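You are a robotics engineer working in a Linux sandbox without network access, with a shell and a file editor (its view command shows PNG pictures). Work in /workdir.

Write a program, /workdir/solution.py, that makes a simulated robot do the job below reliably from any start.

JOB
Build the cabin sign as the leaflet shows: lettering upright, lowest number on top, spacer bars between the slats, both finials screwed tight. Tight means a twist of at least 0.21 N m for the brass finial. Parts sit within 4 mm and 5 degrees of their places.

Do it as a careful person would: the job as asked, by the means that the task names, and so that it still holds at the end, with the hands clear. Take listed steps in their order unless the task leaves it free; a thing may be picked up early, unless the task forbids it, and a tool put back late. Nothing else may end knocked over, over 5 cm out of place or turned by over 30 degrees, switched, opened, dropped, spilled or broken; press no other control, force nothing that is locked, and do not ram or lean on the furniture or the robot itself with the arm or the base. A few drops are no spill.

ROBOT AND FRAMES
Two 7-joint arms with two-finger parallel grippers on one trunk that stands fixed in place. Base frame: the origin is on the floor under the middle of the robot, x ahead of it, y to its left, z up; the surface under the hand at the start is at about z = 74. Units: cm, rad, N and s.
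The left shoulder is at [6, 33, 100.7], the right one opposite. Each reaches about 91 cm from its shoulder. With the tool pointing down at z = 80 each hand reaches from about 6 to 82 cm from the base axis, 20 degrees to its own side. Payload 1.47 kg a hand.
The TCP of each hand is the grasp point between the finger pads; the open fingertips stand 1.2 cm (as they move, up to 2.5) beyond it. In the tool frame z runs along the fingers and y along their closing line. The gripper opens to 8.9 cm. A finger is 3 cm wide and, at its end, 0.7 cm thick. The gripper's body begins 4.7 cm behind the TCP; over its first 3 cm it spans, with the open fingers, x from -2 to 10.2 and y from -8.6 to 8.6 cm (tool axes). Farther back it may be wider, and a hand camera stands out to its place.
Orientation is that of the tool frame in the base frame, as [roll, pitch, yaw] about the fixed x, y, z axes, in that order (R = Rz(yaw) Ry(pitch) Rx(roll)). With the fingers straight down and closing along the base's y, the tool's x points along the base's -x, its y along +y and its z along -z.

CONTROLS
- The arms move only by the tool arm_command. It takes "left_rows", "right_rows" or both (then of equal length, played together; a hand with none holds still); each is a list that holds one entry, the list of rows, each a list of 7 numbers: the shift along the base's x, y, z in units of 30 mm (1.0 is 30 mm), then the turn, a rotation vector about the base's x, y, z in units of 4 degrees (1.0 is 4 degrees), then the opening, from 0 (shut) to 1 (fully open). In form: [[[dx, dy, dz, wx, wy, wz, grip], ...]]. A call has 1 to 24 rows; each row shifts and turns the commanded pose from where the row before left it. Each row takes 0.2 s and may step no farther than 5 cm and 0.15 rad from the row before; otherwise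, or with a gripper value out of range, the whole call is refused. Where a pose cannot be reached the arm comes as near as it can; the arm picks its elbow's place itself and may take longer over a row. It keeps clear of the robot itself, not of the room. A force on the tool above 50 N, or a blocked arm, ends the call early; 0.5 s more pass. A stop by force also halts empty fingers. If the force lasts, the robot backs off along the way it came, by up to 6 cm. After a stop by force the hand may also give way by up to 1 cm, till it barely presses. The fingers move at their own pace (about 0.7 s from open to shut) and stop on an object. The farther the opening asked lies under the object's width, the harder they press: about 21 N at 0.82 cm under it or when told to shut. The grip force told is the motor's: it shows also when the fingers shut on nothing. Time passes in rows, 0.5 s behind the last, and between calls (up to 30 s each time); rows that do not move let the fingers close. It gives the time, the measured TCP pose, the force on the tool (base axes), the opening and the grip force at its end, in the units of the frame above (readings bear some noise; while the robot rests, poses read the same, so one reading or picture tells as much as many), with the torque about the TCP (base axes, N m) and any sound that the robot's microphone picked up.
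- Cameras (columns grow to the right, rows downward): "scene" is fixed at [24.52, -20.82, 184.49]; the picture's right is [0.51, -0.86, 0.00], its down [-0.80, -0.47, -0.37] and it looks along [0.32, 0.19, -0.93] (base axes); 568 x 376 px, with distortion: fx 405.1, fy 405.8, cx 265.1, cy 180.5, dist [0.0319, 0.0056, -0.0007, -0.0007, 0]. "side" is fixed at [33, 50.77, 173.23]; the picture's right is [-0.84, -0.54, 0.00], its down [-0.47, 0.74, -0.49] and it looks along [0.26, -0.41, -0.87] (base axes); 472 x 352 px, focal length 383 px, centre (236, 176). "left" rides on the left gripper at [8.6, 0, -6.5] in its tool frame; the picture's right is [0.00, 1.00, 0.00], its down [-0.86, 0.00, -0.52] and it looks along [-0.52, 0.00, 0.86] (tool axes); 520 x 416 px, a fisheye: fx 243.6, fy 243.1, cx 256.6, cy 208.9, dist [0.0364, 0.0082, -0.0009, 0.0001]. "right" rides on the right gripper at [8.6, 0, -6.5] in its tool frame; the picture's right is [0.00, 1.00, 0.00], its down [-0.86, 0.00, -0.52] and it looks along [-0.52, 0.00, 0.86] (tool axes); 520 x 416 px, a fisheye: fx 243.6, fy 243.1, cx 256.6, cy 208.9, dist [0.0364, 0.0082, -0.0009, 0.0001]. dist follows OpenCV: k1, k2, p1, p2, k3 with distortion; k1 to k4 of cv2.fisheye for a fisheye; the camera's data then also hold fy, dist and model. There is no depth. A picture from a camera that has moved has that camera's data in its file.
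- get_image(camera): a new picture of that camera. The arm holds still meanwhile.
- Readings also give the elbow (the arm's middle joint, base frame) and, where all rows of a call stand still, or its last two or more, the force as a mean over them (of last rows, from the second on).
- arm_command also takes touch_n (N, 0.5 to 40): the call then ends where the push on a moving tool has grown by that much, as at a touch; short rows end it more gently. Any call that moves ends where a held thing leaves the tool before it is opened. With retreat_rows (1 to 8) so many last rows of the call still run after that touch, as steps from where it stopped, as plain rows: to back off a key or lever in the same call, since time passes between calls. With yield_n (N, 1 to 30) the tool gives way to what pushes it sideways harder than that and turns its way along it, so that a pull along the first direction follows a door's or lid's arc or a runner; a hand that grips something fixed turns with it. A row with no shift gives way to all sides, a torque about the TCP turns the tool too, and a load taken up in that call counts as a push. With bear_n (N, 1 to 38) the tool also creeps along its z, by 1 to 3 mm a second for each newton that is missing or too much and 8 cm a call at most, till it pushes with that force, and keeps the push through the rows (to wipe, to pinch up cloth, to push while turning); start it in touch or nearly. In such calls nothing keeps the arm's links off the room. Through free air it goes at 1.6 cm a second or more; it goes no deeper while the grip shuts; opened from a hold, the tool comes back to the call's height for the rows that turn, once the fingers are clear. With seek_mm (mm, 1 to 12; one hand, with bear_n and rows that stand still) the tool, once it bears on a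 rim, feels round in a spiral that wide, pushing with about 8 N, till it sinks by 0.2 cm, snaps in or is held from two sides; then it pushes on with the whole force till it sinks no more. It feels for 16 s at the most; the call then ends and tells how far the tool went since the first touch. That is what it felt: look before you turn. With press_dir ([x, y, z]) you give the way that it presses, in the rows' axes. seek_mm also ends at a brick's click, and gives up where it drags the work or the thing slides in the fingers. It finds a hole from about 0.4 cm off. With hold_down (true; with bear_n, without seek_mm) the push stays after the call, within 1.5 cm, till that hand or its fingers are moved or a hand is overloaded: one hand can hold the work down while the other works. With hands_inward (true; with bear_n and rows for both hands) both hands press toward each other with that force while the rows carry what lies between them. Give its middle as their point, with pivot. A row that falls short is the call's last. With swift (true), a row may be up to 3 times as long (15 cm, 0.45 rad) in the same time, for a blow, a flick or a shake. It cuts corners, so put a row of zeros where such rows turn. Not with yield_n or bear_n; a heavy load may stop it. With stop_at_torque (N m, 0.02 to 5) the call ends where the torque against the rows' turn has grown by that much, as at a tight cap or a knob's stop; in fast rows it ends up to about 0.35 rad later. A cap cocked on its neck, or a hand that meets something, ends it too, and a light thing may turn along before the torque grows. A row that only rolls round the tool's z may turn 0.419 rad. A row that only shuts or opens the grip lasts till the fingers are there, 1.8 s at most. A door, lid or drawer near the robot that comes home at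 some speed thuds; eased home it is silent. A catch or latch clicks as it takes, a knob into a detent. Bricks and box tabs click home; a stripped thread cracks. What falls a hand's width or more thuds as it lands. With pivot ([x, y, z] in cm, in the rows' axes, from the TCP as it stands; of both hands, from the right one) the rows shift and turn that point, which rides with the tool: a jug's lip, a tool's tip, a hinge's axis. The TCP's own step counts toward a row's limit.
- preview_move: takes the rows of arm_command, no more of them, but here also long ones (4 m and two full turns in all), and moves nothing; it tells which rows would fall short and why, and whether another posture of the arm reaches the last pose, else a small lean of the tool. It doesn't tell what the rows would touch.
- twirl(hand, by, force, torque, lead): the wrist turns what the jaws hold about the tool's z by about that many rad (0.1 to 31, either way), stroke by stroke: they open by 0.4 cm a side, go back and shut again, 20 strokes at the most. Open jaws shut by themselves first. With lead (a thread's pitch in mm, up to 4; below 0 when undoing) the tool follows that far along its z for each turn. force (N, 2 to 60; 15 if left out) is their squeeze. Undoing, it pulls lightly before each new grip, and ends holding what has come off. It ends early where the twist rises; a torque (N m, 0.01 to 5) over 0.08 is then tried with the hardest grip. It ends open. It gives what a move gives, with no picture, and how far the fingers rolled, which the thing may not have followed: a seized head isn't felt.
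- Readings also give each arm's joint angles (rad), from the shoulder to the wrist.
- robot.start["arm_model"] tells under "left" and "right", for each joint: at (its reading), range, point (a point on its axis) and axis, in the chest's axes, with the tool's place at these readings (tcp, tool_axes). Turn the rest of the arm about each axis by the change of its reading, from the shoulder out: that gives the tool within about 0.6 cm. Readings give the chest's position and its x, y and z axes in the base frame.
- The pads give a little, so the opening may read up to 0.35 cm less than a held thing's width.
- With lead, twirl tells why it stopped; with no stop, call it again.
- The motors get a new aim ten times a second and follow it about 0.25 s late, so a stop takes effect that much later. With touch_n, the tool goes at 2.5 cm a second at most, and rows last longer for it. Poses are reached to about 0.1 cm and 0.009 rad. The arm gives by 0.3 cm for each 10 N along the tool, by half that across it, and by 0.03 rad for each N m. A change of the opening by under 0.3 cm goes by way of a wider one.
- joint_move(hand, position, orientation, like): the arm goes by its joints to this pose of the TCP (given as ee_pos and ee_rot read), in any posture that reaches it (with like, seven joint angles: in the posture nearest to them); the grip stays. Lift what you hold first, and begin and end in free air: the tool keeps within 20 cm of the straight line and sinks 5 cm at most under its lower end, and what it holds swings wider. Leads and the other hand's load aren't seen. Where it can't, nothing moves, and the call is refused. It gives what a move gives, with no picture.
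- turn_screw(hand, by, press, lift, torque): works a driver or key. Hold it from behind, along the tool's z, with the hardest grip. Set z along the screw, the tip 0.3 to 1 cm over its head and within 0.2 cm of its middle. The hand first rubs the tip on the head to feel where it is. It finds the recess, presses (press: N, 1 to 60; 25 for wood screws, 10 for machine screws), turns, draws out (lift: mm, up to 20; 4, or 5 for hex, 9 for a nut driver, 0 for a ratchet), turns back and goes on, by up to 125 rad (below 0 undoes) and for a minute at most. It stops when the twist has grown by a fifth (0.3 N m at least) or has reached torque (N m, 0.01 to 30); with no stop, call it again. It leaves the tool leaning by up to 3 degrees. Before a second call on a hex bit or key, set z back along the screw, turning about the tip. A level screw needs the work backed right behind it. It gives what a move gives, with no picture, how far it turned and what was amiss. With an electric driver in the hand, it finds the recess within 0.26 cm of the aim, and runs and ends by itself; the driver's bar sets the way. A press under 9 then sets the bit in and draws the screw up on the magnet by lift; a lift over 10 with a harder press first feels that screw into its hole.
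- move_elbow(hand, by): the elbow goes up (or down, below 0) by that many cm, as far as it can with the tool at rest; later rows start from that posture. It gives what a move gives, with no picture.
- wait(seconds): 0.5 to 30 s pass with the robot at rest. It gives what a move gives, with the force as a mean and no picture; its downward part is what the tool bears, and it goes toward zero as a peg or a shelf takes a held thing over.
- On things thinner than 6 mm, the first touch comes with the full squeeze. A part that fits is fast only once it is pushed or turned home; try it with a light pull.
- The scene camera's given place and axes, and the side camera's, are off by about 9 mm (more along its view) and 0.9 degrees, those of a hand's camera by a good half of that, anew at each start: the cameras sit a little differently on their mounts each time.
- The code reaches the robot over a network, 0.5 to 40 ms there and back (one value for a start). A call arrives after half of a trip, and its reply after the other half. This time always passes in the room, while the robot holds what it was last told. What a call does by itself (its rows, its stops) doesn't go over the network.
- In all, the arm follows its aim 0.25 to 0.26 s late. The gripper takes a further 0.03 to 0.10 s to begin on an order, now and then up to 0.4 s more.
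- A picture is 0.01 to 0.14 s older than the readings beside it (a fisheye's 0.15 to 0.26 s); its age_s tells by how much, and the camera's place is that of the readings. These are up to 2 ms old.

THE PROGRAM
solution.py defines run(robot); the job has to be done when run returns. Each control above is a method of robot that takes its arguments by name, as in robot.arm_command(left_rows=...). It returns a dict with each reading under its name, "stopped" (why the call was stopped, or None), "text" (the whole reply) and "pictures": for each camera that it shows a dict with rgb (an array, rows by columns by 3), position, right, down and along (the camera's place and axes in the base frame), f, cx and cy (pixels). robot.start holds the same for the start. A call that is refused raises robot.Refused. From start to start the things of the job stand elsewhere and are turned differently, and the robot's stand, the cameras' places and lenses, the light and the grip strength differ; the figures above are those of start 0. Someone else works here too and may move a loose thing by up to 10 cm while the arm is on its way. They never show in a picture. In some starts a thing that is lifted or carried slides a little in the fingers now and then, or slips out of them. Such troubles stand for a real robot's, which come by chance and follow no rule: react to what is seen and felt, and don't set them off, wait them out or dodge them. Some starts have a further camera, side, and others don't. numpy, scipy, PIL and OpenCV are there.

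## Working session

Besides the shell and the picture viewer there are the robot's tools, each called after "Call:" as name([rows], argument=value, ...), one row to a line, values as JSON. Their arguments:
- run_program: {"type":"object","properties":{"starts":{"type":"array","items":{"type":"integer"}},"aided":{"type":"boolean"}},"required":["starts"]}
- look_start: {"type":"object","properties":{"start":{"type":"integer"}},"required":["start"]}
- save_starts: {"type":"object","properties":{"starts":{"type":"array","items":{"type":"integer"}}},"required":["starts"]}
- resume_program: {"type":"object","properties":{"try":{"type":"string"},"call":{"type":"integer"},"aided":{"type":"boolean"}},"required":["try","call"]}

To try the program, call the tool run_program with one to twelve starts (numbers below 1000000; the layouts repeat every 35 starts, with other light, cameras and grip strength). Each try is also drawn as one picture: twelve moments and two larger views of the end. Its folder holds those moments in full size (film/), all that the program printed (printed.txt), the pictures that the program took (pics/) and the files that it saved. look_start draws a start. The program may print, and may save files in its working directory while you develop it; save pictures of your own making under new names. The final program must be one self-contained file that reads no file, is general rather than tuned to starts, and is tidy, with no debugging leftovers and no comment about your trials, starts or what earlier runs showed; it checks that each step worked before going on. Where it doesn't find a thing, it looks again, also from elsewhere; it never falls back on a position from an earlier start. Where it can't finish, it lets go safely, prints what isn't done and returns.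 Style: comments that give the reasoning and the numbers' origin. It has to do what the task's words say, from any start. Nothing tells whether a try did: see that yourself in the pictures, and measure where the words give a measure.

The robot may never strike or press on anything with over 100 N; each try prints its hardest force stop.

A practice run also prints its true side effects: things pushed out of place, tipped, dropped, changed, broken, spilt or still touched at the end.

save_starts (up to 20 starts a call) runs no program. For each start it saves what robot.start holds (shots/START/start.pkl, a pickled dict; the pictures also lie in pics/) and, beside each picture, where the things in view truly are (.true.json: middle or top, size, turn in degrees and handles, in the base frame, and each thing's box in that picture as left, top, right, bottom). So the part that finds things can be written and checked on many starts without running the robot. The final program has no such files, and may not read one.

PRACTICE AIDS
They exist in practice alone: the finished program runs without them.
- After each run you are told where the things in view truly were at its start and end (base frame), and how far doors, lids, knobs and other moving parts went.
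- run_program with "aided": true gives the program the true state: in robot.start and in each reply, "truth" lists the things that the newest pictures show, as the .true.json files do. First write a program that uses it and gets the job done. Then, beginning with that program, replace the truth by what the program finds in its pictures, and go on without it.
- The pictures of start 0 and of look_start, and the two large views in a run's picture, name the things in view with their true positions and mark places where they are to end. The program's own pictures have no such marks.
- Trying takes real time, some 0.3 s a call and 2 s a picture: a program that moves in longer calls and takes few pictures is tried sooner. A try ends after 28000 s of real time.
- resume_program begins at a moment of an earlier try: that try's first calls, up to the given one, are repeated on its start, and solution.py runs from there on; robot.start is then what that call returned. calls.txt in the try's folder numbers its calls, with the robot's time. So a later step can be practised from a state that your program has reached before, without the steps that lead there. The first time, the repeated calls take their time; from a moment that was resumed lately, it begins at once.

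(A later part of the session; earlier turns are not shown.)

```bash
cd /workdir && cat src/j_grasp.py src/e_cell.py
```

```text
# --------------------------------------------------------------------------------------
# Ways to hold each part.
# --------------------------------------------------------------------------------------
TIP_ROOM = 0.25  # the fingertips stop this short of what a part lies on
# The hand as balls (middle, radius), to tell quickly which two holds go together.
HAND_BALLS = np.array([(0, 0, 0.8, 2.1), (0, 0, -2, 2.5), (0, 3, -6.5, 3.3), (0, -3, -6.5, 3.3),
                       (0, 2, -11, 4.6), (0, -2, -11, 4.6), (0, 0, -17, 7), (0, 0, -25, 12),
                       (9.4, 0, -7.9, 3.0), (-4.5, 0, -10, 2.6)])


def bar_holds(kind):
    """Holds across a bar, leaning along it: TCP, approach, closing line, width, how far the
    fingers reach past the bar's near face (the bite), and cost."""
    shape = SHAPES[kind]
    long, post = shape.long_axis, kind == "post"
    stations = (-4, -1, 2, 5) if post else (-10.7, -8, -3, 0, 3, 8, 10.7)
    for face in (side * axis for axis in (X, Y, Z) if axis @ long == 0 for side in (1, -1)):
        closing = np.cross(face, long)
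        width, height = 2 * shape.half @ np.abs(closing), shape.half @ np.abs(face)
        for lean, along in itertools.product(np.arange(-60, 61, 15) * DEG, stations):
            approach = -np.cos(lean) * face - np.sin(lean) * long
            # The fingers' lowest corner covers both sides of a post's groove, and stays
            # above the clips that the slats stand in.
            corner = max(TIP_ROOM - height, height - (3.0 if post else 2.1))
            back = (corner + TIP * np.cos(lean) + FINGER_HALF_WIDTH * abs(np.sin(lean)))
            middle = (corner + height) / 2
            point = along * long + middle * face - approach * (back - middle) / np.cos(lean)
            if post or abs(lean) < 0.8:
                cost = lean ** 2 * (0.7 if post else 3) + (along / 8) ** 2
                yield point, approach, closing, width, height - corner, cost
        if post:  # it can also be taken end on, over its stud
            for lean in np.arange(-30, 31, 15) * DEG:
                approach = -np.cos(lean) * long - np.sin(lean) * face
                point = (POST_HEIGHT / 2 - 0.5) * long - 0.5 * approach
                yield point, approach, closing, width, 2, 2 * lean ** 2


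def finial_holds():
    """By the ball: along the axis, as the thread needs it, or aslant, to fetch it from far
    out or to stand it up. Aslant, the ball is near the fingers' corner, which spares the table.
    One that has rolled against something may only be taken by its two ends."""
    for bearing in np.arange(0, 360, 15) * DEG:
        out, closing = heading(bearing), heading(bearing + np.pi / 2)
        for lean in np.arange(0, 121, 15) * DEG:
            approach = -np.cos(lean) * Z - np.sin(lean) * out
            for deep, aside in ((1.5, 0.6), (1.5, -0.6)) if lean > 0.6 else ((1.1, 0),):
                point = aside * np.cross(closing, approach) - deep * approach
                yield point, approach, closing, 2 * BALL_RADIUS, 1, lean ** 2
        for aside in (0.6, -0.6):
            point = FINIAL_MIDDLE + aside * closing + 1.5 * out
            yield point, -out, Z, BALL_HEIGHT + BALL_RADIUS, 1, 4


class Holds:
    """All holds of a kind of part, as tool poses in the part's frame."""

    def __init__(self, kind):
        holds, points = [], skin_of(kind, 1.3)
        offers = finial_holds() if kind == "finial" else bar_holds(kind)
        for point, approach, closing, width, *rest in offers:
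            for side in (1, -1):
                T = pose(point, axes(approach, side * np.cross(closing, approach)))
                if Boxes(hand_boxes(tenth(width))[8:]).distance(carry(inv(T), points)).min() > 0.6:
                    holds.append((T, width, *rest))
        self.T, self.width, self.bite, self.cost = map(np.array, zip(*holds))

    def beside(self, tool):
        """Which holds leave room for another hand with this pose in the part's frame."""
        middles, radii = HAND_BALLS[:, :3], HAND_BALLS[:, 3]
        own = middles @ self.T[:, :3, :3].transpose(0, 2, 1) + self.T[:, None, :3, 3]
        gaps = norm(own[:, :, None] - carry(tool, middles)) - radii[:, None] - radii
        return gaps.min((1, 2)) > 0.3


holds_of = functools.lru_cache(None)(Holds)


def square_up(thing):
    """Closing pads centre a part and turn two of its faces flat against them."""
    T, middle = thing.local, np.zeros(3)
    if thing.kind != "finial" or abs(T[1, 2]) > 0.7:
        pinched = max((side * axis for axis in T[:3, :3].T for side in (1, -1)), key=Y.dot)
        turn = np.cross(pinched, Y)
        T = pose(1.2 * Z, rot(unit(turn) * np.arcsin(norm(turn)))) @ pose(-1.2 * Z) @ T
        middle = FINIAL_MIDDLE * (thing.kind == "finial")
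    thing.local = shifted(T, -carry(T, middle)[1] * Y)


def straighten(finial, depth):
    """The camera beside the fingers sees well in which direction a finial's foot is, but its
    distance only to 0.4 cm and its lean to 3 degrees. Unless the pictures plainly say otherwise,
    the finial is taken to be straight, with its foot at this depth along the tool's z."""
    T, eye = finial.local, MOUNT[:3, 3]
    foot = carry(T, -BALL_HEIGHT * Z)
    if T[2, 2] < -np.cos(6 * DEG):
        if abs(foot[2] - depth) < 0.35:
            foot = eye + (foot - eye) * (depth - eye[2]) / (foot[2] - eye[2])
        finial.local = pose(foot - BALL_HEIGHT * Z, axes(-Z, T[:3, 0]))


def foot_depth(finial):
    return carry(finial.local, -BALL_HEIGHT * Z)[2]


class Place:
    """Where a part is to go: its pose, and from how high it comes straight down."""
    hover, screwed = 6.0, False

    def __init__(self, local, cost=0.0):
        self.local, self.cost = local, cost

    @property
    def T(self):
        return self.local

    def tool(self, part, height):
        """The tool's pose that puts the part in its fingers so high above the place."""
        return shifted(self.T @ inv(part.local), height * Z)


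class Joint(Place):
    """A place in the sign. It goes with the parts that are there already (mates): each offers
    a mortise, groove or stud at the point mouth of its own frame. The seat's pose is local,
    counted from midway between the mouths, and the part enters them from entry cm above it."""

    def __init__(self, mates, mouth, local, entry, screwed=False):
        super().__init__(local)
        self.mates, self.mouth, self.entry, self.screwed = mates, mouth, entry, screwed
        # What goes into the grooves has to pass the studs beside them first.
        self.hover = entry + (STUD_LENGTH if entry > STUD_LENGTH else 0) + 2.2

    @property
    def mouths(self):
        return np.array([carry(mate.T, self.mouth) for mate in self.mates])

    @property
    def T(self):
        mouths = self.mouths
        along = mouths[1] - mouths[0] if len(mouths) > 1 else self.mates[0].T[:3, 0]
        return pose(mouths.mean(0), axes(Z, along)) @ self.local

    def misses(self, part):
        """How far from each mouth the spot of a part is that has to enter it."""
        return carry(part.T @ inv(shifted(self.T, self.entry * Z)), self.mouths) - self.mouths

    def seats(self, part):
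        """Whether a part sits here within the job's 4 mm and 5 degrees."""
        shift, turn = apart(part.T, self.T)
        return shift < 0.4 and (turn < 5 * DEG or self.screwed)

# --------------------------------------------------------------------------------------
# The work cell: what stands where, and how an arm gets about without touching it.
# --------------------------------------------------------------------------------------
# The bench's furniture in cm from the point midway between the two boards, a few cm larger
# than it measures, since the boards lie up to 2 cm off their usual spots.
TABLE_FRONT, TABLE_BACK, TABLE_HALF_WIDTH = -20.0, 58.0, 59.0
FURNITURE = [((TABLE_FRONT - 4, -63, TABLE_Z - 6), (62, 63, TABLE_Z)),  # table top
             ((31, -46, 104), (62, 14, 140)),  # wall shelf with its brackets and basket
             ((27, -75, 148), (62, 45, 190)),  # upper shelf
             ((57, -90, 60), (70, 90, 190)),  # wall
             ((-90, -100, 40), (12, -61.5, 190))]  # rack; the elbow needs all the room here
# The plate that both arms stand on, and the pole between them, in the base frame.
ROBOT_BODY = [((-20, -48, 60), (15, 48, 76)), ((-12, -5, 74), (2, 5, 190))]


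def pointing_down(point, yaw=0.0):
    return pose(point, axes(-Z, heading(yaw)))


class Cell:
    def __init__(self, robot):
        self.robot = robot
        self.left, self.right = self.arms = [Arm(robot, "left"), Arm(robot, "right")]
        self.left.other, self.right.other = self.right, self.left
        self.things = []
        self.middle = None
        # Until the bench has been seen, keep above anything on it, and go no farther towards the
        # rack than the elbow's housing is already, or is with the elbow straight up.
        rack = (-40, -90, 40), (75, min(robot.start["right_elbow"][1] - 14, -51), 190)
        self.room = [box_between(*ends) for ends in (*ROBOT_BODY, rack)]
        self.unseen = [box_between((18, -70, 60), (110, 75, TABLE_Z + 22.6))]

    def furnish(self, slat_board, spacer_board):
        """Places the furniture and the leaflet, once the boards' poses are known."""
        self.middle = (slat_board[:3, 3] + spacer_board[:3, 3]) / 2 * [1, 1, 0]
        del self.room[len(ROBOT_BODY):]
        self.room += [box_between(self.middle + low, self.middle + high) for low, high in FURNITURE]
        # The leaflet, 42 cm wide and 30 cm long, leans back by 29 degrees from a line 19 to
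        # 22 cm behind the spacer board's middle.
        foot = pose(spacer_board[:3, 3] * [1, 1, 0] + [18.0, 0, TABLE_Z], rot(29 * DEG * Y))
        self.room.append((foot @ pose((4, 0, 14)), np.array([4, 24.5, 17.5])))

    def trim_leaflet(self, thing):
        """The leaflet's box is up to 5 cm larger than the leaflet. A part that has rolled into
        that margin shows where the leaflet is not."""
        T, half = self.room[-1]
        points, ways = carry(inv(T), thing.skin()), np.array([X, Y, -Y])
        cuts = (points @ ways.T).max(0) + np.abs(ways) @ half
        if (np.abs(points) < half).all(1).any() and cuts.min() < 5:
            move = cuts.min() / 2 * ways[cuts.argmin()]
            self.room[-1] = T @ pose(move), half - np.abs(move)

    def named(self, kind, built=None):
        return [thing for thing in self.things
                if thing.kind == kind and built in (None, thing.built)]

    @property
    def plinth(self):
        return self.named("plinth")[0]

    @property
    def front(self):
        return self.middle[0] + TABLE_FRONT

    @property
    def loose(self):
        """The parts that lie about."""
        return [thing for thing in self.things
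                if thing.kind not in HEAVY and not thing.built and not thing.holder]

    def sign_box(self, half_width):
        """The room above the plinth that the sign takes."""
        half = np.array([SPAN + POST_WIDTH / 2, half_width, (POST_HEIGHT + STUD_LENGTH) / 2])
        return self.plinth.T @ pose((PLINTH[2] / 2 + half[2]) * Z), half

    def besides(self, thing):
        return [other for other in self.things if other is not thing]

    def obstacles(self, without=(), extra=()):
        """Everything but the arms, the things in the hands and those named. A post's stud is
        thickened, or it would slip between the points that stand for the hand."""
        skip = [*without, self.left.held, self.right.held]
        boxes = [(T, np.maximum(half, 0.8 * (thing.kind == "post")))
                 for thing in self.things if thing not in skip for T, half in thing.boxes()]
        return Boxes(self.room + self.unseen + boxes + list(extra))

    @staticmethod
    def bulk(arm):
        return arm.boxes() + (arm.held.boxes() if arm.held else [])

    @staticmethod
    def way_is_free(arm, a, b, obstacles):
        """Checks the straight way in joint space. It has to keep 2 cm off things, less only
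        near an end that is closer than that itself."""
        # No joint moves any point of hand or load faster than these radii.
        travel = np.abs(b - a) @ [70, 70, 35, 55, 35, 40, 17]
        postures = np.linspace(a, b, int(travel / 4) + 3)
        load = arm.load()
        first, last = arm.clearance(postures[[0, -1]], obstacles, arm.gap, load)
        gone = np.linspace(0, travel, len(postures))
        needed = np.minimum(2.0, np.minimum(first + 0.04 * gone, last + 0.04 * gone[::-1]) - 0.3)
        order = sorted(range(1, len(postures) - 1), key=lambda k: (k % 8 != 4, k % 2))
        return all(arm.clearance(postures[k], obstacles, arm.gap, load)[0] >= needed[k]
                   for k in order)

    def route(self, arm, goal, obstacles):
        """Postures that lead to the posture goal: the shortest free path over a few raised
        and drawn-in versions of its ends (Dijkstra, checking edges only when they are due)."""
        nodes = [arm.q, goal]
        for q in (arm.q, goal, (arm.q + goal) / 2):
            T = arm.chain.forward(q)[0][0]
            inward = unit((arm.chain.shoulder + 30 * X - T[:3, 3]) * [1, 1, 0])
            moves = [up * Z + back * inward for up, back in
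                     ((7, 0), (15, 0), (26, 0), (8, 8), (18, 10), (28, 16), (5, 20))]
            moves += [-10 * T[:3, 2], 12 * inward - 10 * T[:3, 2], 4 * Z - 14 * X]
            raised, good = arm.chain.solve([shifted(T, move) for move in moves], q)
            nodes += list(raised[good & (arm.chain.room(raised) > 0.03)])
            nodes.append(np.array([wrap(q[0] + q[2]) / 2, -0.5, 0, 1.9, 0, 1.7, q[6]]))
        roomy = arm.clearance(np.array(nodes), obstacles, arm.gap, arm.load()) > 2.0
        roomy[:2] = True
        # A load is kept over the table if that can be done.
        overboard = arm.chain.forward(nodes)[0][:, 0, 3] < (self.front + 8 if arm.held else -99)
        shunned = overboard | arm.chain.cramped(np.array(nodes))
        queue, done = [(0.0, [0])], set()
        while queue:
            cost, path = heapq.heappop(queue)
            here = path[-1]
            if here in done or (here and not self.way_is_free(arm, nodes[path[-2]], nodes[here],
                                                               obstacles)):
                continue
            if here == 1:
                return [nodes[k] for k in path[1:]]
            done.add(here)
            for k in np.flatnonzero(roomy):
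                step = 1 + norm(nodes[k] - nodes[here]) + 5 * shunned[k]
                heapq.heappush(queue, (cost + step, path + [k]))
        return None

    def travel(self, arm, goal, q, sweep=()):
        """Takes the tool to the pose goal in the posture q. If the other arm is in the way of
        that, or of the postures in sweep that are to follow, it is parked first, and if the two
        are entangled, both are."""
        for yielding in (None, arm.other, arm, arm.other):
            if yielding is arm or (yielding and not yielding.held):
                with contextlib.suppress(NoWay):
                    self.park(yielding)
            other = self.bulk(arm.other)
            room = arm.clearance(np.array([q, *sweep]), Boxes(other), arm.gap, arm.load()).min()
            path = (room > (0.5 if yielding else 1.5)
                    and self.route(arm, q, self.obstacles(extra=other)))
            if path:
                return self.follow(arm, path, goal)
        raise NoWay(f"no free way for the {arm.side} arm")

    @staticmethod
    def follow(arm, path, goal):
        """joint_move refuses ways that stray 20 cm from the straight line or sag 5 cm, so
        legs that come near that are halved, and so are long legs that it refuses anyway. Short
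        ones that it refuses are played as rows."""
        path = list(path)
        while path:
            tools = arm.chain.forward(np.linspace(arm.q, path[0], 9))[0]
            points = tools[:, :3, 3]
            strays = norm(points - np.linspace(points[0], points[-1], 9)).max()
            sags = min(points[0, 2], points[-1, 2]) - points[:, 2].min()
            if strays < 14 and sags < 3 and arm.swing(path[0], tools[-1] if path[1:] else goal):
                path.pop(0)
            elif norm(path[0] - arm.q) > 0.3:
                path.insert(0, (arm.q + path[0]) / 2)
            else:
                print("   by rows", arm.q, path[0])
                arm.correct(tools[-1] if path[1:] else goal)
                if norm(path.pop(0) - arm.q) > 0.6:
                    raise NoWay(f"the {arm.side} arm cannot go the way that was planned")

    def park(self, arm):
        """Draws a hand back to its own side, high above the table."""
        obstacles = self.obstacles(extra=self.bulk(arm.other))
        side = np.sign(arm.chain.shoulder[1])
        for x, y in ((30, 48), (30, 42), (28, 36), (27, 34), (26, 31)):
            goal = pointing_down((x, side * y, 114))
            q = arm.chain.solve(goal)[0][0]
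            if arm.clearance(q, obstacles, FULL_GAP, arm.load())[0] > 2.5:
                if apart(arm.tool, goal)[0] < 1:
                    return
                path = self.route(arm, q, obstacles)
                if path:
                    return self.follow(arm, path, goal)
        raise NoWay(f"the {arm.side} arm cannot draw back")
```

```bash
cd /workdir && cat src/d_arm.py src/g_fit.py; cat tmp/fin.py
```

```text
# --------------------------------------------------------------------------------------
# The hand's bulk, and one arm's plain moves.
# --------------------------------------------------------------------------------------
FULL_GAP = 8.9
FINGER_HALF_WIDTH = 1.5
TIP = 2.45  # fingertips beyond the TCP at openings up to 4 cm
TOUCH = 3.5  # N; six times the noise of the force reading
SNAG = 12.0  # N; far more than any part weighs


class Trouble(Exception):
    """A step did not go as planned. Whoever catches this looks again and tries anew."""


class NoWay(Trouble):
    """No way to do a step was found. Nothing has been disturbed."""


class Lost(Trouble):
    """A thing was not found anywhere on the bench."""


@functools.lru_cache(None)
def hand_boxes(gap):
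    """The hand as boxes in the tool frame, the six boxes of the fingers first."""
    # The fingers ride on 5.5 cm links: tips 1.2 cm beyond the TCP when open, 2.5 at most.
    tip = np.sqrt(5.5 ** 2 - (3.55 - (FULL_GAP - gap) / 2) ** 2) - 3.0
    g, w = gap / 2, FINGER_HALF_WIDTH
    pieces = [((-w, g, tip - 1.8), (w, g + 0.75, tip)),
              ((-w, g, tip - 4.2), (w, g + 1.35, tip - 1.8)),
              ((-w, g, tip - 5.8), (w, g + 2.1, tip - 4.2)),
              ((-1.3, g + 0.5, tip - 9.8), (1.3, g + 4.3, tip - 5.8))]
    boxes = [box_between(np.multiply(a, (1, side, 1)), np.multiply(b, (1, side, 1)))
             for a, b in pieces for side in (1, -1)]
    camera = rot(-31 * DEG * Y)
    return boxes + [box_between((-2.4, -5.2, -7.0), (2.4, 5.2, -4.7)),
                    box_between((-3.2, -5.2, -10.0), (3.2, 5.2, -7.0)),
                    box_between((-3.8, -5.6, -19.0), (3.8, 5.6, -10.0)),
                    box_between((-6.1, -1.7, -11.9), (-3.9, 1.7, -8.1)),
                    (pose((9.4, 0, -7.9), camera), np.array([1.6, 1.8, 1.5])),
                    (pose((5.8, 0, -10.6), camera), np.array([2.8, 0.7, 0.6]))]


@functools.lru_cache(None)
def hand_skin(gap):
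    """Points on the hand, and the room that each needs: little for fingers, which work
    close to things, more for the body, whose points lie farther apart."""
    groups = [skin(box, 1.0 if k < 6 else 2.2) for k, box in enumerate(hand_boxes(gap))]
    needs = [np.full(len(group), 0.0 if k < 6 else 0.5) for k, group in enumerate(groups)]
    return np.vstack(groups), np.concatenate(needs)


def tenth(value):
    return round(float(value), 1)


class Arm:
    # Radii that hold the upper arm, the forearm's two stretches, wrist and flange, and the
    # elbow's housing and the forearm's strut, which stand out sideways.
    LINK_RADII = np.array([8.5, 8.0, 7.0, 6.5, 5.0, 5.5, 4.5])

    def __init__(self, robot, side):
        self.robot, self.side = robot, side
        start = robot.start
        chest = pose(start["chest position"], rot(rotvec(np.array(start["chest axes"]).T)))
        self.chain = Chain(start["arm_model"][side], chest)
        self.bias = np.zeros(3)  # from the pose readings to where the hand camera puts the tool
        self.sightings = []
        self.read(start)
        self.aim = self.tool.copy()  # the commanded pose, from which rows count
        self.grip = 1.0
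        self.held = None
        self.camera = Camera(start["pictures"][side])
        self.settled = True
        self.other = None

    def read(self, reply):
        def value(name):
            return np.array(reply[f"{self.side}_{name}"], float)

        turn = Rotation.from_euler("xyz", value("ee_rot")).as_matrix()
        self.tool = pose(value("ee_pos") + self.bias, turn)
        self.q, self.gap = value("joint angles"), float(value("finger_gap"))
        self.force = value("mean force" if f"{self.side}_mean force" in reply else "contact_force")

    def locate(self, given):
        """Takes the tool's pose from the camera's, since things are measured against that.
        It differs from the plain reading by a constant in the tool's axes, where the mount is
        not as documented, and by one in the base's. Least squares tells the two apart."""
        tool, R = given @ inv(MOUNT), self.tool[:3, :3]
        self.sightings.append(np.c_[R, np.eye(3), tool[:3, 3] - self.tool[:3, 3] + self.bias,
                                    rotvec(tool[:3, :3] @ R.T)])
        rows = np.vstack([*self.sightings, 0.2 * np.eye(3, 8, 3)])
        mount = small_move(np.linalg.lstsq(rows[:, :6], rows[:, 6:], rcond=None)[0][:3].T.ravel())
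        tool = self.camera.placed(given) @ inv(mount @ MOUNT)
        change = tool[:3, 3] - self.tool[:3, 3]
        self.bias, self.aim, self.tool = self.bias + change, shifted(self.aim, change), tool

    def call(self, control, **arguments):
        try:
            reply = getattr(self.robot, control)(**arguments)
        except self.robot.Refused as refusal:
            raise NoWay(f"{control} was refused: {refusal}") from refusal
        self.read(reply)
        self.settled = control == "wait"
        return reply

    def skeleton(self, q):
        """For N postures: the tool poses, and both ends of each of the seven links."""
        T, points, ways = self.chain.forward(q)
        elbow, wrist = points[:, 3], points[:, 4]
        bend = wrist + ways[:, 4] * ((elbow - wrist) * ways[:, 4]).sum(1)[:, None] * 0.7
        top, flange = (T[:, :3, 3] - back * T[:, :3, 2] for back in (25.0, 20.0))
        outward = ways * np.sign(self.chain.shoulder[1])  # the arms are mirror images
        housing, strut = 7.5 * outward[:, 3], 5.5 * outward[:, 5]
        return (T, np.stack([points[:, 0], elbow, bend, wrist, top, elbow, bend + strut], 1),
                np.stack([elbow, bend, wrist, top, flange, elbow + housing, wrist + strut], 1))

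    def boxes(self, q=None, gap=None):
        """Hand and links as boxes in the base frame, now or in another posture."""
        T, starts, ends = self.skeleton(self.q if q is None else q)
        tool = self.tool if q is None else T[0]
        hand = hand_boxes(tenth(self.gap if gap is None else gap))
        boxes = [(tool @ B, half) for B, half in hand]
        for a, b, r in zip(starts[0], ends[0], 0.9 * self.LINK_RADII):
            frame = axes(b - a, np.cross(b - a, Z) + 0.01 * tool[:3, 0])
            boxes.append((pose((a + b) / 2, frame), np.array([r, r, norm(b - a) / 2 + 0.7 * r])))
        return boxes

    def clearance(self, postures, obstacles, gap, load=None):
        """The least room around hand, load (points in the tool frame) and links, per posture."""
        points, needs = hand_skin(tenth(gap))
        if load is not None:
            points, needs = np.vstack([points, load]), np.r_[needs, np.zeros(len(load))]
        share = np.linspace(0.2, 1, 5)[:, None, None]
        needs = np.r_[needs, np.tile(self.LINK_RADII, 5)]
        room = []
        for T, starts, ends in zip(*self.skeleton(postures)):
            links = (starts + share * (ends - starts)).reshape(-1, 3)
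            room.append((obstacles.distance(np.vstack([carry(T, points), links])) - needs).min())
        return np.array(room)

    def rows(self, steps, **options):
        """Plays steps of (shift, rotation vector), 24 to a call. Returns why it stopped."""
        rows = [[*map(float, shift / 3), *map(float, turn / (4 * DEG)), float(self.grip)]
                for shift, turn in steps]
        for first in range(0, len(rows), 24):
            reply = self.call("arm_command", **{f"{self.side}_rows": [rows[first:first + 24]]},
                              **options)
            if reply["stopped"]:
                self.aim = self.tool.copy()
                self.feel_hold()
                return reply["stopped"]
        return None

    def line(self, goal, pace=3.0, rest=0, **options):
        """A straight move, pace cm to a row, then so many rows at rest. Returns why it
        stopped early, if it did."""
        shift, turn = goal[:3, 3] - self.aim[:3, 3], rotvec(goal[:3, :3] @ self.aim[:3, :3].T)
        count = int(np.ceil(max(norm(shift) / pace, norm(turn) / 0.13, 0.1)))
        still = (np.zeros(3), np.zeros(3))
        stopped = self.rows([(shift / count, turn / count)] * count + [still] * rest, **options)
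        if not stopped:
            self.aim, self.settled = goal.copy(), rest >= 2
        elif "touch_n" in options:
            # After a touch the commanded pose stays on the line, level with the tool.
            way = unit(shift)
            self.aim = shifted(goal, way * np.dot(self.tool[:3, 3] - goal[:3, 3], way))
        return stopped

    def glide(self, goal, pace=3.0, rest=0):
        """A straight move through free air, which has to arrive."""
        stopped = self.line(goal, pace, rest)
        distance, angle = apart(self.tool, goal)
        if stopped or distance > 0.8 or angle > 0.05:
            self.aim = self.tool.copy()
            raise Trouble(stopped or f"the {self.side} hand fell short of a pose")

    def correct(self, goal):
        """A small move in free air that counts from the measured pose, which takes out the
        millimetre or so by which the arm misses its aim."""
        self.aim = self.tool.copy()
        self.glide(goal, pace=1.0, rest=2)

    def roll(self, angle, step, **options):
        """Turns about the tool's z, clockwise as seen from the wrist. Returns why it stopped."""
        count = int(abs(angle) / step + 0.999) or 1
        stopped = self.rows([(np.zeros(3), self.aim[:3, 2] * angle / count)] * count, **options)
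        self.aim = self.tool.copy()
        return stopped

    def weigh(self):
        """The downward force on the tool, to about 0.2 N."""
        self.call("wait", seconds=1.0)
        return -self.force[2]

    def feel_hold(self):
        if self.held and self.gap < 0.5:  # the thinnest part keeps the fingers 0.85 cm apart
            raise Trouble(f"the {self.held} has slipped out of the fingers")

    def swing(self, q, goal):
        """Goes by the joints to the posture q, in which the tool has the pose goal. Returns
        whether the robot accepted that."""
        angles = Rotation.from_matrix(goal[:3, :3]).as_euler("xyz")
        try:
            reply = self.call("joint_move", hand=self.side, like=q.tolist(),
                              position=(goal[:3, 3] - self.bias).tolist(),
                              orientation=angles.tolist())
        except NoWay:
            return False
        self.aim = self.tool.copy() if reply["stopped"] else goal.copy()
        self.feel_hold()
        if reply["stopped"]:
            raise Trouble(reply["stopped"])
        return True

    def fingers(self, gap):
        """Opens to this gap, or grips with full force at 0."""
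        if abs(gap / FULL_GAP - self.grip) > 0.005:
            self.grip = float(np.clip(gap / FULL_GAP, 0, 1))
            self.line(self.aim)

    def settle(self):
        """Pictures are up to 0.26 s old, and the arm creeps on that long after a move."""
        if not self.settled:
            self.call("wait", seconds=0.5)

    def load(self):
        return self.held.skin(self.held.local) if self.held else None



# --------------------------------------------------------------------------------------
# Fitting known shapes to the edges in several pictures at once.
# --------------------------------------------------------------------------------------
class Trace:
    """The edges that one thing should show in one picture."""

    def __init__(self, view, thing, known):
        self.view, self.thing = view, thing
        if thing.kind == "stud":  # it is part of a post, which must not seem to hide it
            known = [other for other in known if other.kind != "post"]
        T, known = view.place_of(thing), dict.fromkeys([thing, *known])
        points, along, out = thing.shape.outline(carry(inv(T), view.eye))
        uv, shown = view.sees(carry(T, points))
        run = (view.project(carry(T, points + 0.01 * along)) - uv) / 0.01
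        shown &= norm(run) > 2  # pixels to the cm; less means that the edge is seen end on
        sights = carry(T, points + 0.05 * out) - view.eye
        shown[shown] = view.boxes(known).meet(view.eye, sights[shown]) > 1
        self.points, out, self.uv, self.run = points[shown], out[shown], uv[shown], unit(run[shown])
        across = self.run[:, ::-1] * [1, -1]
        beside = carry(T, self.points + 0.3 * out)
        self.across = across * np.sign(((view.project(beside) - self.uv) * across).sum(1))[:, None]
        # From close by, edges are blurred and every error looms larger, so all lengths in the
        # picture count in units of this many pixels.
        self.zoom = np.hypot(1, 16 / norm(sights[shown]))[:, None]
        self.under = (out @ T[2, :3] < -0.4) & (thing.holder is None)
        self.at_end = np.abs(out @ thing.shape.long_axis) > 0.5
        # The rim: where the thing's own colour should end.
        colour = thing.shape.colour
        alike = [other for other in known if other.shape.colour == colour]
        own = Boxes([(pose(middle), half) for middle, half, c in thing.shape.boxes if c == colour])
        self.rim = view.boxes(alike).meet(view.eye, beside - view.eye) > 9
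        self.rim &= (own.distance(self.points) < 0.01) | (thing.kind in ("finial", "stud"))

    def profile(self, image, steps):
        lines = self.uv[:, None] + np.asarray(steps)[:, None] * (self.zoom * self.across)[:, None]
        return sum(sample(image, lines + k * self.run[:, None]) for k in (-1, 0, 1)) / 3

    def agreement(self):
        """Per point, half for the thing's colour ending there and half for a crisp edge.
        Edges inside the rim have only their crispness to show."""
        chance = self.profile(self.view.chance[self.thing.shape.colour], (-3, -1.8, 2, 3.5))
        self.match(2)
        crisp = self.weight * np.exp(-norm((self.found - self.uv) / self.zoom) ** 2)
        ends = chance @ [0.5, 0.5, -0.5, -0.5]
        return np.where(self.rim, np.where(self.under, ends, (ends + crisp) / 2),
                        1.5 * np.minimum(crisp, 0.5))

    def match(self, reach):
        """Finds each point's edge within so many pixels across it: the steepest change of
        colour, preferably near, and on the rim preferably where the thing's colour ends."""
        steps = np.arange(-reach - 1, reach + 1.1, 0.5)
        colours = self.profile(self.view.image, steps)
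        slope = ndimage.gaussian_filter1d(norm(colours[:, 2:] - colours[:, :-2]), 0.8, axis=1)
        before, here, after, steps = slope[:, :-2], slope[:, 1:-1], slope[:, 2:], steps[2:-2]
        chance = self.view.chance[self.thing.shape.colour]
        ends = np.clip(self.profile(chance, steps - 2) - self.profile(chance, steps + 2), 0, 1)
        # Inner edges are too easily taken for wood grain until the pose is nearly right.
        trust = np.where(self.rim, 0.2, 0.5 if reach < 4 else 0.1)
        trust = np.minimum(trust[:, None] + 1.2 * ends, 1)
        merit = (here > after) * (here >= before) * here * trust * np.exp(-(steps / reach) ** 2)
        best = np.arange(len(merit)), merit.argmax(1)
        a, b, c = before[best], here[best], after[best]
        offset = steps[best[1]] + np.clip((a - c) / np.minimum(a - 2 * b + c, -1e-6), -1, 1) / 4
        self.found = self.uv + offset[:, None] * self.zoom * self.across
        # Slopes under 2 grey levels a pixel are grain.
        self.weight = (merit[best] > 0) * np.clip((b - 2) / 10, 0, 1) * trust[best]
        # A lower edge is often lost in shade, and must not take the upper one's place then.
        off = (self.found[:, None] - self.uv) / self.zoom
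        taken = ((np.abs((off * self.run).sum(2)) < 8) & (np.abs(self.run @ self.run.T) > 0.95)
                 & (np.abs((off * self.across).sum(2)) < np.abs(offset)[:, None] + 0.7)
                 & ~self.under)
        self.weight *= np.where(self.under, 0.5 * ~taken.any(1), 1)

    def equations(self):
        """The misses, and their slopes for small moves of the thing, the view and the camera."""
        view, across = self.view, self.across / self.zoom
        T = view.T
        M = inv(T) @ view.place_of(self.thing)
        seen = carry(M, self.points)
        uv = view.camera.pixels(seen + 1e-3 * np.eye(4, 3)[:, None])
        slope = ((uv[:3] - uv[3]) * across).sum(2).T / 1e-3
        own, shift, turn = slope @ M[:3, :3], -slope, -np.cross(seen, slope)
        return ((self.found - uv[3]) * across).sum(1), {
            self.thing: np.hstack([own, np.cross(self.points, own)]),
            view: np.hstack([shift, turn]),
            view.camera: np.hstack([shift, turn, shift @ T[:3, :3].T, turn @ T[:3, :3].T])}


def stiffness(thing):
    """How firmly a fit holds each of a thing's six freedoms at its value, in square pixels
    per square cm or rad. What rests level can only slide and turn on its support, and what is
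    held between the pads (to 0.03 cm and 0.005 rad). A round thing's turn doesn't show."""
    if thing.holder:
        pinched = np.abs(thing.local[1, :3]) > 0.7
        firm = np.r_[1 + 1e3 * pinched, 30 + 4e4 * ~pinched]
    else:
        upright = np.abs(thing.T[2, :3]) > 0.7
        firm = np.r_[1 + 1e5 * upright * thing.level, 30 + 1e7 * ~upright * thing.level]
    if thing.kind == "post" and thing.built:
        firm = np.array([200, 200, 1e5, 5e4, 5e4, 1e4])  # its mortise allows 0.1 cm and 3 degrees
    elif thing.built:
        firm[3] = 1e7  # grooves and studs leave a bar no room to roll
    if thing.kind in ("finial", "stud"):
        firm = np.r_[(10, 10, 40, 1e3, 1e3) if thing.holder else np.maximum(firm[:5], 10), 1e7]
    return firm


def fit(things, views, known, reaches, calibrate=False, nudge=False):
    """Moves the things until their edges lie on those in the pictures (Gauss-Newton with
    Cauchy weights, matching anew for each reach). If asked, the cameras' errors are found
    too, or each view may give a little, so that things are measured against each other."""
    firmness = {thing: stiffness(thing) for thing in things}
    for view in views:
        if calibrate:  # mounts are off by about 0.5 cm and 0.01 rad, footings by a fifth of it
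            firmness[view.camera] = np.repeat([3, 1e4, 75, 2e5], 3)
        if nudge:  # 0.06 cm and 0.001 rad remain after that
            firmness[view] = np.repeat([300, 1e6], 3)
    ends = np.cumsum([len(values) for values in firmness.values()])
    slots = dict(zip(firmness, np.split(np.arange(ends[-1]), ends)))
    firm, moved = np.concatenate(list(firmness.values())), np.zeros(ends[-1])
    for reach in reaches:
        traces = [Trace(view, thing, known) for view in views for thing in things]
        traces = [trace for trace in traces if len(trace.uv)]
        for trace in traces:
            trace.match(reach)
        for tolerance in (reach / 2, reach / 3, reach / 4):
            H, b = np.diag(firm), -firm * moved
            for trace in traces:
                miss, slopes = trace.equations()
                weight = trace.weight / (1 + (miss / tolerance) ** 2)
                own = np.concatenate([slots[key] for key in slopes if key in slots])
                J = np.hstack([slopes[key] for key in slopes if key in slots])
                H[np.ix_(own, own)] += J.T @ (J * weight[:, None])
                b[own] += J.T @ (weight * miss)
            step = np.linalg.solve(H, b)
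            moved += step
            for key, own in slots.items():
                key.move(step[own])


def edge_marks(thing, views, known):
    """For a thing's edge points in view: their agreement, which of them are on its rim, and
    which at its ends."""
    traces = [Trace(view, thing, known) for view in views]
    return [np.concatenate(column)
            for column in zip(*((trace.agreement(), trace.rim, trace.at_end) for trace in traces))]


def support(thing, views, known):
    """From 0 to 1: how much of a thing's rim the pictures show where it is believed to be."""
    marks, rim, _ = edge_marks(thing, views, known)
    return marks[rim].sum() / (rim.sum() + 8)  # a handful of points prove nothing
exec(open('/workdir/tmp/rt.py').read().split("if __name")[0])
import json; sys.path.insert(0,'/workdir/tmp')
from pm import pm
import builtins
def picture(f):
    j=json.load(open(f[:-4]+'.json')); j['rgb']=np.array(Image.open(f).convert('RGB')); return j
def scene(st,side,call0):
    c=at(32,st,call0); a=getattr(c,side)
    for x in c.arms:
        if x.held: x.held.pass_to(None)
        x.gap=2.84 if x is a else 8.9
    f=c.named('finial',built=False)[0]; f.holder=a; a.held=f; f.level=False; f.local=pose(1.1*Z,axes(-Z,X))
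    return c,a,f
def pair(c,P,call):
    ks=sorted(P); i=ks.index(call); i-= 'right' in P[call]
    pics=[picture(P[ks[i]]),picture(P[ks[i+1]])]
    for arm,j in zip(c.arms,pics):
        G=pose(j['position'],rot(rotvec(np.column_stack([j['right'],j['down'],j['along']]))))
        rows=np.vstack([*arm.sightings,0.2*np.eye(3,8,3)])
        mount=small_move(np.linalg.lstsq(rows[:,:6],rows[:,6:],rcond=None)[0][:3].T.ravel())
        arm.tool=arm.camera.placed(G)@inv(mount@MOUNT); arm.q=arm.chain.solve(arm.tool)[0][0]; arm.locate=lambda g:None
    return [View(arm,j) for arm,j in zip(c.arms,pics)]
def crop(v,things,pt,r=45,sc=4):
    u=v.project(pt[None])[0]; im=overlay(v,things,sc); return im.crop([int(sc*x) for x in(u[0]-r,u[1]-r,u[0]+r,u[1]+r)])
if __name__=='__main__':
    st,side,call0=int(sys.argv[1]),sys.argv[2],int(sys.argv[3]); c,a,f=scene(st,side,call0); P=pm(31,st); ims=[]
    for call in map(int,sys.argv[4:]):
        views=pair(c,P,call); joint=min(c.joints('finial'),key=lambda j:apart(j.T,f.T)); depth=3.9
        c.check_hold(f,views); c.see_mates(joint,views); s0=joint.mouths[0].copy()
        fit([f,*joint.mates],views,c.things,(3,2,1.5),nudge=True)
        ims+=[crop(v,[f,*joint.mates,*c.named('rail')],joint.mouths[0]+1.8*Z) for v in views]
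        print(call,'stud',s0[:2],joint.mouths[0,:2],'foot',carry(f.local,-BALL_HEIGHT*Z),'tilt',f.local[:2,2]/DEG,'miss',joint.misses(f)[0],end=' ')
        straighten(f,depth); print(joint.misses(f)[0],'nudge',*[v.nudge[:2,3] for v in views])
    W=ims[0].size[0]; out=Image.new('RGB',(W*min(len(ims)//2,4),2*W))
    for k,im in enumerate(ims[:8]): out.paste(im,(W*(k//2),W*(k%2)))
    out.save('/workdir/tmp/a.png')
```

```bash
cd /workdir && grep -n "^def \|^class " src/h_find.py && sed -n '/^def track/,/^def /p' src/h_find.py && sed -n '/^def spot_stud/,/^def /p' src/h_find.py && cat tmp/rt.py | head -40 && ls runs* 2>/dev/null | tail -5; ls
```

```text
13:class Region:
32:class Hull:
70:def probes(kind):
82:def candidates(kind, hull, count):
121:def attitudes(kind, T):
138:def colouring(board, views, known):
151:def best_views(T, views, count=4):
158:def surface(thing):
166:def footing(thing, known):
173:def balanced(thing, known):
183:def laid_level(thing, known):
202:def assess(kind, T, views, known):
220:def find(kind, views, known, region, least=0.3):
244:def face_samples(view, thing, points, normal, known):
256:def groove_signs(post, views, known):
272:def tenon_sense(post, views, known):
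294:def lettering(kind):
308:def text_sense(slat, views, known):
327:def orient(thing, views, known):
355:def track(thing, views, known):
382:def spot_stud(stud, rail, views):
def track(thing, views, known):
    """Fits a thing anew from where it is believed to be. Returns whether it is there."""
    def judged(T, reaches=(), handicap=0):
        """The evidence for a pose, the pose, and the mean marks of all edges and of the ends.
        Chance edges get marks of about 0.2."""
        thing.local = T
        if reaches:
            fit([thing], views, known, reaches)
        marks, _, at_end = edge_marks(thing, views, known)
        return ((marks - 0.2).sum() - handicap, thing.local, marks.sum() / (len(marks) + 4),
                (marks[at_end].sum() + 1) / (at_end.sum() + 2))

    before, evidence = thing.local, operator.itemgetter(0)
    best = judged(before, (4, 2.5, 1.5))
    DEBUG.append(("track", thing.kind, np.round([best[0], *best[2:]], 2)))
    if min(best[2:]) < 0.5:
        best = max(best, judged(before, (14, 9, 5, 2.5, 1.5), 3), key=evidence)
    if best[3] < 0.25 and not thing.built and thing.kind != "finial":
        # The sides of a bar fit just as well when it has been moved along its length.
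        slid = max((judged(best[1] @ pose(s * thing.shape.long_axis), (4,))
                    for s in np.linspace(-10, 10, 26)), key=evidence)
        best = max(best, judged(slid[1], (2.5, 1.5), 6), key=evidence)
    DEBUG.append(("   ->", np.round([best[0], *best[2:]], 2), np.round(apart(before, best[1]), 3)))
    thing.local = best[1] if best[2] > 0.3 else before
    return best[2] > 0.3


def spot_stud(stud, rail, views):
def spot_stud(stud, rail, views):
    """Moves a stud to where the pictures show a grey strip on the wood, near the rail's hole."""
    holes = carry(rail.T, [SPAN * X, -SPAN * X])
    holes[:, 2] = stud.T[2, 3]
    moves = np.mgrid[-0.8:0.8:21j, -0.8:0.8:21j, :1].reshape(3, -1).T
    tips, score = holes[norm(holes - stud.T[:3, 3]).argmin()] + moves, -2 * norm(moves)
    for view in views:
        side = 0.55 * unit(np.cross(Z, view.eye - stud.T[:3, 3]))
        strips = (0, 2), (side, -1), (-side, -1)
        for down, (aside, worth) in itertools.product((0.1, 0.6), strips):
            uv, shown = view.sees(tips + aside - down * Z)
            score += worth * sample(view.chance["steel"], uv) * (shown.mean() > 0.5)
    stud.local = pose(tips[score.argmax()])
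exec(open('/workdir/dev/off.py').read())
def at(run,s,call):
    c,_=snap(run,s,[call]); n=0
    for name,kw,d,t in load(run,s)[1:]:
        if name=='note' or 'refused' in d: continue
        n+=1
        if n>call: break
        if name!='get_image':
            for a in c.arms: a.read(d); a.aim=a.tool.copy()
    return c
if __name__=='__main__':
  for call in (79,161):
    c=at(19,42,call)
    for a in c.arms:
        print(a.side,a.held,a.tool[:3,3],a.tool[:3,2],a.q,a.gap)
    print(c.plinth.T[:3,3],c.middle)
032_start1057
032_start1071
033_start1056
908_start1
908_start31
dev
pics
runs
shots
solution.py
src
src_030
src_031
start0
tmp
```

```bash
cd /workdir && cat src/i_look.py; cat dev/o.sh; cat tmp/pm.py
```

```text
# --------------------------------------------------------------------------------------
# Taking the cameras to where they can see.
# --------------------------------------------------------------------------------------
KIT = ["slat board", "spacer board", "plinth", "red", "green", "blue", "finial", "finial",
       "spacer", "spacer", "spacer", "rail", "post", "post", "black"]  # the easiest to tell first
# Views of the bench from 40 cm above it: the camera's x and y, its lean, and the picture's up.
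# A camera sees 46 cm ahead and 60 cm to either side from there; three headings for each camera
# tell its mount's error from the things' places. The first views are placed from the robot's
# base, the others from the point between the boards.
FIRST_VIEWS = {"left": [((52, 22), (0, 0), 0), ((44, 30), (0, 0), -25)],
               "right": [((52, -23), (0, 0), 0), ((44, -30), (0, 0), 25)]}
BENCH_VIEWS = {"left": [((4, 2), (0.1, 0), -15), ((-4, 12), (0, 0.15), -75),
                        ((-2, 22), (0, 0), 80), ((-4, 42), (0, -0.1), -10)],
               "right": [((10, -16), (0.1, 0.1), 15), ((-4, -28), (0, 0), -80),
                         ((-4, -48), (0, 0.1), 80), ((-2, -50), (0.1, 0), 0)]}
CLOSE = 27.0  # the least distance from which the longest part fits well into a picture


class Lookout(Cell):
    def look(self, arm):
        arm.settle()
        return View(arm, self.robot.get_image(camera=arm.side)["pictures"][arm.side])

    def tour(self, stations, origin):
        """Pictures from those of the stations that a free hand can get to."""
        views = []
        for arm in self.arms:
            for place, lean, up in stations[arm.side] * (not arm.held):
                along = np.r_[lean, -1]
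                turn = axes(along, np.cross(along, heading(up * DEG)))
                goal = pose(origin + (*place, TABLE_Z + 40), turn) @ inv(MOUNT)
                q, good = arm.chain.solve(goal)
                if (good[0] and arm.chain.room(q)[0] > 0.05
                        and arm.clearance(q, self.obstacles(), FULL_GAP)[0] > 1):
                    with contextlib.suppress(NoWay):
                        self.travel(arm, goal, q[0])
                        arm.fingers(FULL_GAP)
                        views.append(self.look(arm))
        return views

    def aim_camera(self, arm, spots, distance, wish, keep_off=()):
        """Takes a camera to where it sees the spots from about this distance. wish gives the
        cost of each direction from the spots to the camera."""
        middle = np.mean(spots, 0)
        bearing, rise, far, roll = np.reshape(np.meshgrid(
            np.arange(0, 360, 20) * DEG, np.array([25, 40, 55, 72]) * DEG, [1, 1.25, 1.6],
            np.arange(0, 360, 45) * DEG), (4, -1))
        out = np.c_[np.cos(bearing) * np.cos(rise), np.sin(bearing) * np.cos(rise), np.sin(rise)]
        cameras = np.tile(np.eye(4), (len(out), 1, 1))
        cameras[:, :3, 3] = middle + distance * far[:, None] * out
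        # Tipped by 15 degrees, so that the spots show above the camera's own fingers.
        cameras[:, :3, :3] = Rotation.from_euler("ZYZ", np.c_[bearing, -np.pi / 2 - rise, roll]
                                                 ).as_matrix() @ rot(-15 * DEG * X)
        rays = unit((spots - cameras[:, None, :3, 3]) @ cameras[:, :3, :3])
        framed = (rays[..., 2] > 0.6) & (rays[..., 1] > -0.68) & (rays[..., 1] < 0.16)
        goals = cameras @ inv(MOUNT)
        q, good = arm.chain.solve(goals)
        cost = (wish(out) + 1.5 * far - 6 * framed.mean(1) + 0.12 * norm(q - arm.q)
                + 5 * arm.chain.cramped(q))
        # Round behind its shoulder, a hand is hemmed in by the robot's own stand.
        good &= (arm.chain.room(q) > 0.1) & (np.abs(q[:, 0]) < 1.5) & (goals[:, 0, 3] > 20)
        obstacles = self.obstacles(extra=[*self.bulk(arm.other), *keep_off])
        robot, choices = Boxes(arm.other.boxes()), []
        for k in sorted(np.flatnonzero(good), key=cost.item):
            if len(choices) < 25 and arm.clearance(q[k], obstacles, FULL_GAP, arm.load())[0] > 2.2:
                eye = cameras[k, :3, 3]
                choices.append((cost[k] + 6 * np.mean(robot.meet(eye, spots - eye) < 1), k))
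        for _, k in sorted(choices)[:6]:
            path = self.route(arm, q[k], self.obstacles(extra=self.bulk(arm.other)))
            if path:
                self.follow(arm, path, goals[k])
                return arm.fingers(FULL_GAP)
        raise NoWay(f"the {arm.side} camera cannot get a view")

    def circle(self, spots, distance, count, arms=(), rise=0.8, facing=(0, 0, 0)):
        """Pictures of some spots from different sides, by the free hands, the nearer first.
        rise is the sine of the wanted elevation, facing a side that is preferred."""
        middle, views = np.mean(spots, 0), []

        def wish(out):
            alike = [out @ unit(view.eye - middle) for view in views]
            return (4 * np.max([np.zeros(len(out)), *alike], 0) + 3 * np.abs(out[:, 2] - rise)
                    - 8 * np.minimum(out @ facing, 0.6))

        free = [arm for arm in arms or self.arms if not arm.held]
        for arm in sorted(free, key=lambda arm: norm(arm.chain.shoulder - middle)):
            with contextlib.suppress(NoWay):
                crowded = not arm.other.held and norm(arm.other.tool[:3, 3] - middle) < 45
                if crowded and len(views) < count:
                    self.park(arm.other)
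                while len(views) < count:
                    self.aim_camera(arm, spots, distance, wish)
                    views.append(self.look(arm))
        if not views:
            raise Trouble("no camera can get a view")
        return views

    def bench(self, kind):
        """Where a part may lie. The leaflet has pictures of all of them, and the robot's stand,
        which shows beyond the table's front, looks black or blue."""
        T, half = self.room[-1]
        decoys = [(T @ pose((3.5, 0, 9)), half)]  # far enough up and back to spare what lies there
        if kind in ("black", "blue"):
            decoys.append(box_between((-60, -90, 0), (self.front + 2, 90, TABLE_Z + 0.1)))
        return Region(self.middle[:2] + (TABLE_FRONT - 4, -TABLE_HALF_WIDTH - 5),
                      self.middle[:2] + (TABLE_BACK - 8, TABLE_HALF_WIDTH + 5), self.room, decoys)

    def survey(self):
        """Finds the whole kit, and with it how the cameras sit on their mounts."""
        def heavy_things(views):
            # Until the cameras are known, edges are some pixels off, so any merit will do.
            found = []
            for kind in KIT[:3]:
                found.append(find(kind, views, found, Region((18, -65), (86, 65)), least=-1))
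                if not found[-1]:
                    raise Lost(f"the {kind} is nowhere to be seen")
            return found

        # A hand may start under a shelf of the rack, so it comes inward before it rises.
        for arm in self.arms:
            _, y, z = arm.tool[:3, 3]
            for way in ((np.clip(y, -35, 35) - y) * Y, max(TABLE_Z + 33 - z, 0) * Z):
                if norm(way) > 1:
                    arm.line(shifted(arm.tool, way), pace=0.5, touch_n=SNAG)
        views = self.tour(FIRST_VIEWS, RANDOM.normal(0, 1, 3))
        self.furnish(*(board.T for board in heavy_things(views)[:2]))
        views += self.tour(BENCH_VIEWS, self.middle)
        heavy = heavy_things(views)
        fit(heavy, views, heavy, (12, 9, 6, 4, 3, 2), calibrate=True)
        self.furnish(*(board.T for board in heavy[:2]))
        self.things, missing = [], []
        for kind in KIT:
            thing = find(kind, views, self.things, self.bench(kind))
            self.things += [thing] * bool(thing)
            missing += [Thing(kind, pose(self.middle))] * (not thing)
        fit(self.things, views, self.things, (3, 2), calibrate=True)
        for thing in self.things:  # what was found early may have been misled by things found since
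            self.question(thing, views)
        self.things += missing
        for thing in missing:
            self.seek(thing)
        self.furnish(self.named("slat board")[0].T, self.named("spacer board")[0].T)
        self.unseen = []
        # Slanting views tell a camera's error along its axis from its arm's error in height.
        for arm in self.arms[::-1]:
            with contextlib.suppress(Trouble):
                views += self.circle(self.plinth.corners, CLOSE, 2, [arm], rise=0.6)
        for thing in self.things:
            thing.sure = orient(thing, views, self.things) and thing.level
        fit(self.things, views, self.things, (4, 3, 2, 1.5), calibrate=True)

    def refind(self, thing, views, least=0.35):
        found = find(thing.kind, views, self.besides(thing), self.bench(thing.kind), least)
        if found:
            thing.local, thing.level = found.T, found.level
            thing.sure = orient(thing, views, self.things)
        return bool(found)

    def question(self, thing, views):
        """Replaces a find that the pictures support poorly by a better one, if there is one."""
        near = best_views(thing.T, views)
        if support(thing, near, self.things) < 0.6:
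            merit, _ = assess(thing.kind, thing.T, near, self.besides(thing))
            self.refind(thing, views, max(merit, 0.3))

    def review(self, views, wanted):
        """Brings all that the pictures show up to date. Returns whether the one wanted was seen."""
        def in_view(thing):
            return sum(view.sees(thing.skin())[1].mean() > 0.85
                       and norm(view.eye - thing.T[:3, 3]) < 55 for view in views) > 1

        before = {thing: thing.T for thing in self.things}
        shown = [thing for thing in self.things
                 if not thing.holder and not thing.built and (thing is wanted or in_view(thing))]
        lost = [thing for thing in shown
                if not track(thing, best_views(thing.T, views), self.things)]
        lost = [thing for thing in lost if not self.refind(thing, views)]
        for part in self.things:
            if part.built:  # it goes where the plinth goes
                part.local = self.plinth.T @ inv(before[self.plinth]) @ part.T
            elif apart(before[part], part.T)[0] > 0.5:
                part.sure = False
        for post in self.named("post", built=True):
            if in_view(post) and not track(post, views, self.things):
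                found = find("post", views, self.besides(post), self.bench("post"), 0.45)
                if found and norm(found.T[:3, 3] - post.T[:3, 3]) > 2:
                    post.local = found.T  # it has been knocked out, and nothing holds the bars
                    for part in self.things:
                        if part.built and (part is post or part.kind != "post"):
                            part.built = part.level = part.sure = False
        print("   review", wanted, wanted.T[:3, 3], wanted.level, "lost", *lost)
        return wanted not in lost

    def seek(self, thing):
        """Looks for a thing around where it was last. If it is not there, or is missed so often
        that it may be a phantom, the whole bench is searched. Returns the pictures."""
        ring = np.array([15 * heading(k * np.pi / 3) for k in range(6)])
        views = self.circle(ring + (*thing.T[:2, 3], TABLE_Z), 40, 3)
        if not self.review(views, thing) or thing.missed % 3 == 2:
            views += self.tour(FIRST_VIEWS, np.zeros(3)) + self.tour(BENCH_VIEWS, self.middle)
            self.question(thing, views)
            if not self.review(views, thing):
                raise Lost(f"the {thing} is nowhere to be seen")
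        return views

    def study(self, thing):
        """A closer look at a thing that leans, has moved, or has not shown its groove or text."""
        views = self.circle(thing.corners, CLOSE, 3)
        merit, fitted = assess(thing.kind, thing.T, views, self.besides(thing))
        if merit > 0.35:
            thing.local, thing.level = fitted.T, fitted.level
        if self.refind(thing, views, max(merit + 0.03, 0.35)) or track(thing, views, self.things):
            orient(thing, views, self.things)
            thing.sure = True
        else:
            self.seek(thing)
#!/bin/bash
# o.sh RUN START [from-call] [d]
f=/workdir/runs/$(printf %03d $1)_start$2/out.txt
awk -v a=${3:-0} -v b=${4:-99999} '/^\[/{n=substr($1,2)+0} n>=a&&n<=b' $f | if [ -n "$5" ]; then cat; else grep -v ' dbg '; fi | grep -v '^  ' | sed 's/ [0-9]*s\]/]/; s/  */ /g' | cut -c1-170
import sys,glob,json,numpy as np
def pm(run,st):
    d=f'/workdir/runs/{int(run):03d}_start{st}'
    calls=[int(l.split()[0]) for l in open(d+'/calls.txt') if 'get_image' in l]
    fs=sorted([f for f in glob.glob(d+'/pics/*.png') if '/000_' not in f],key=lambda f:int(f.split('/')[-1].split('_')[0]))
    assert len(fs)==len(calls),(len(fs),len(calls))
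    return dict(zip(calls,fs))
if __name__=='__main__':
    for c,f in pm(*sys.argv[1:3]).items():
        if int(sys.argv[3])<=c<=int(sys.argv[4]):
            j=json.load(open(f[:-4]+'.json')); print(c,f.split('/')[-1],np.round(j['position'],1),np.round(j['along'],2))
```

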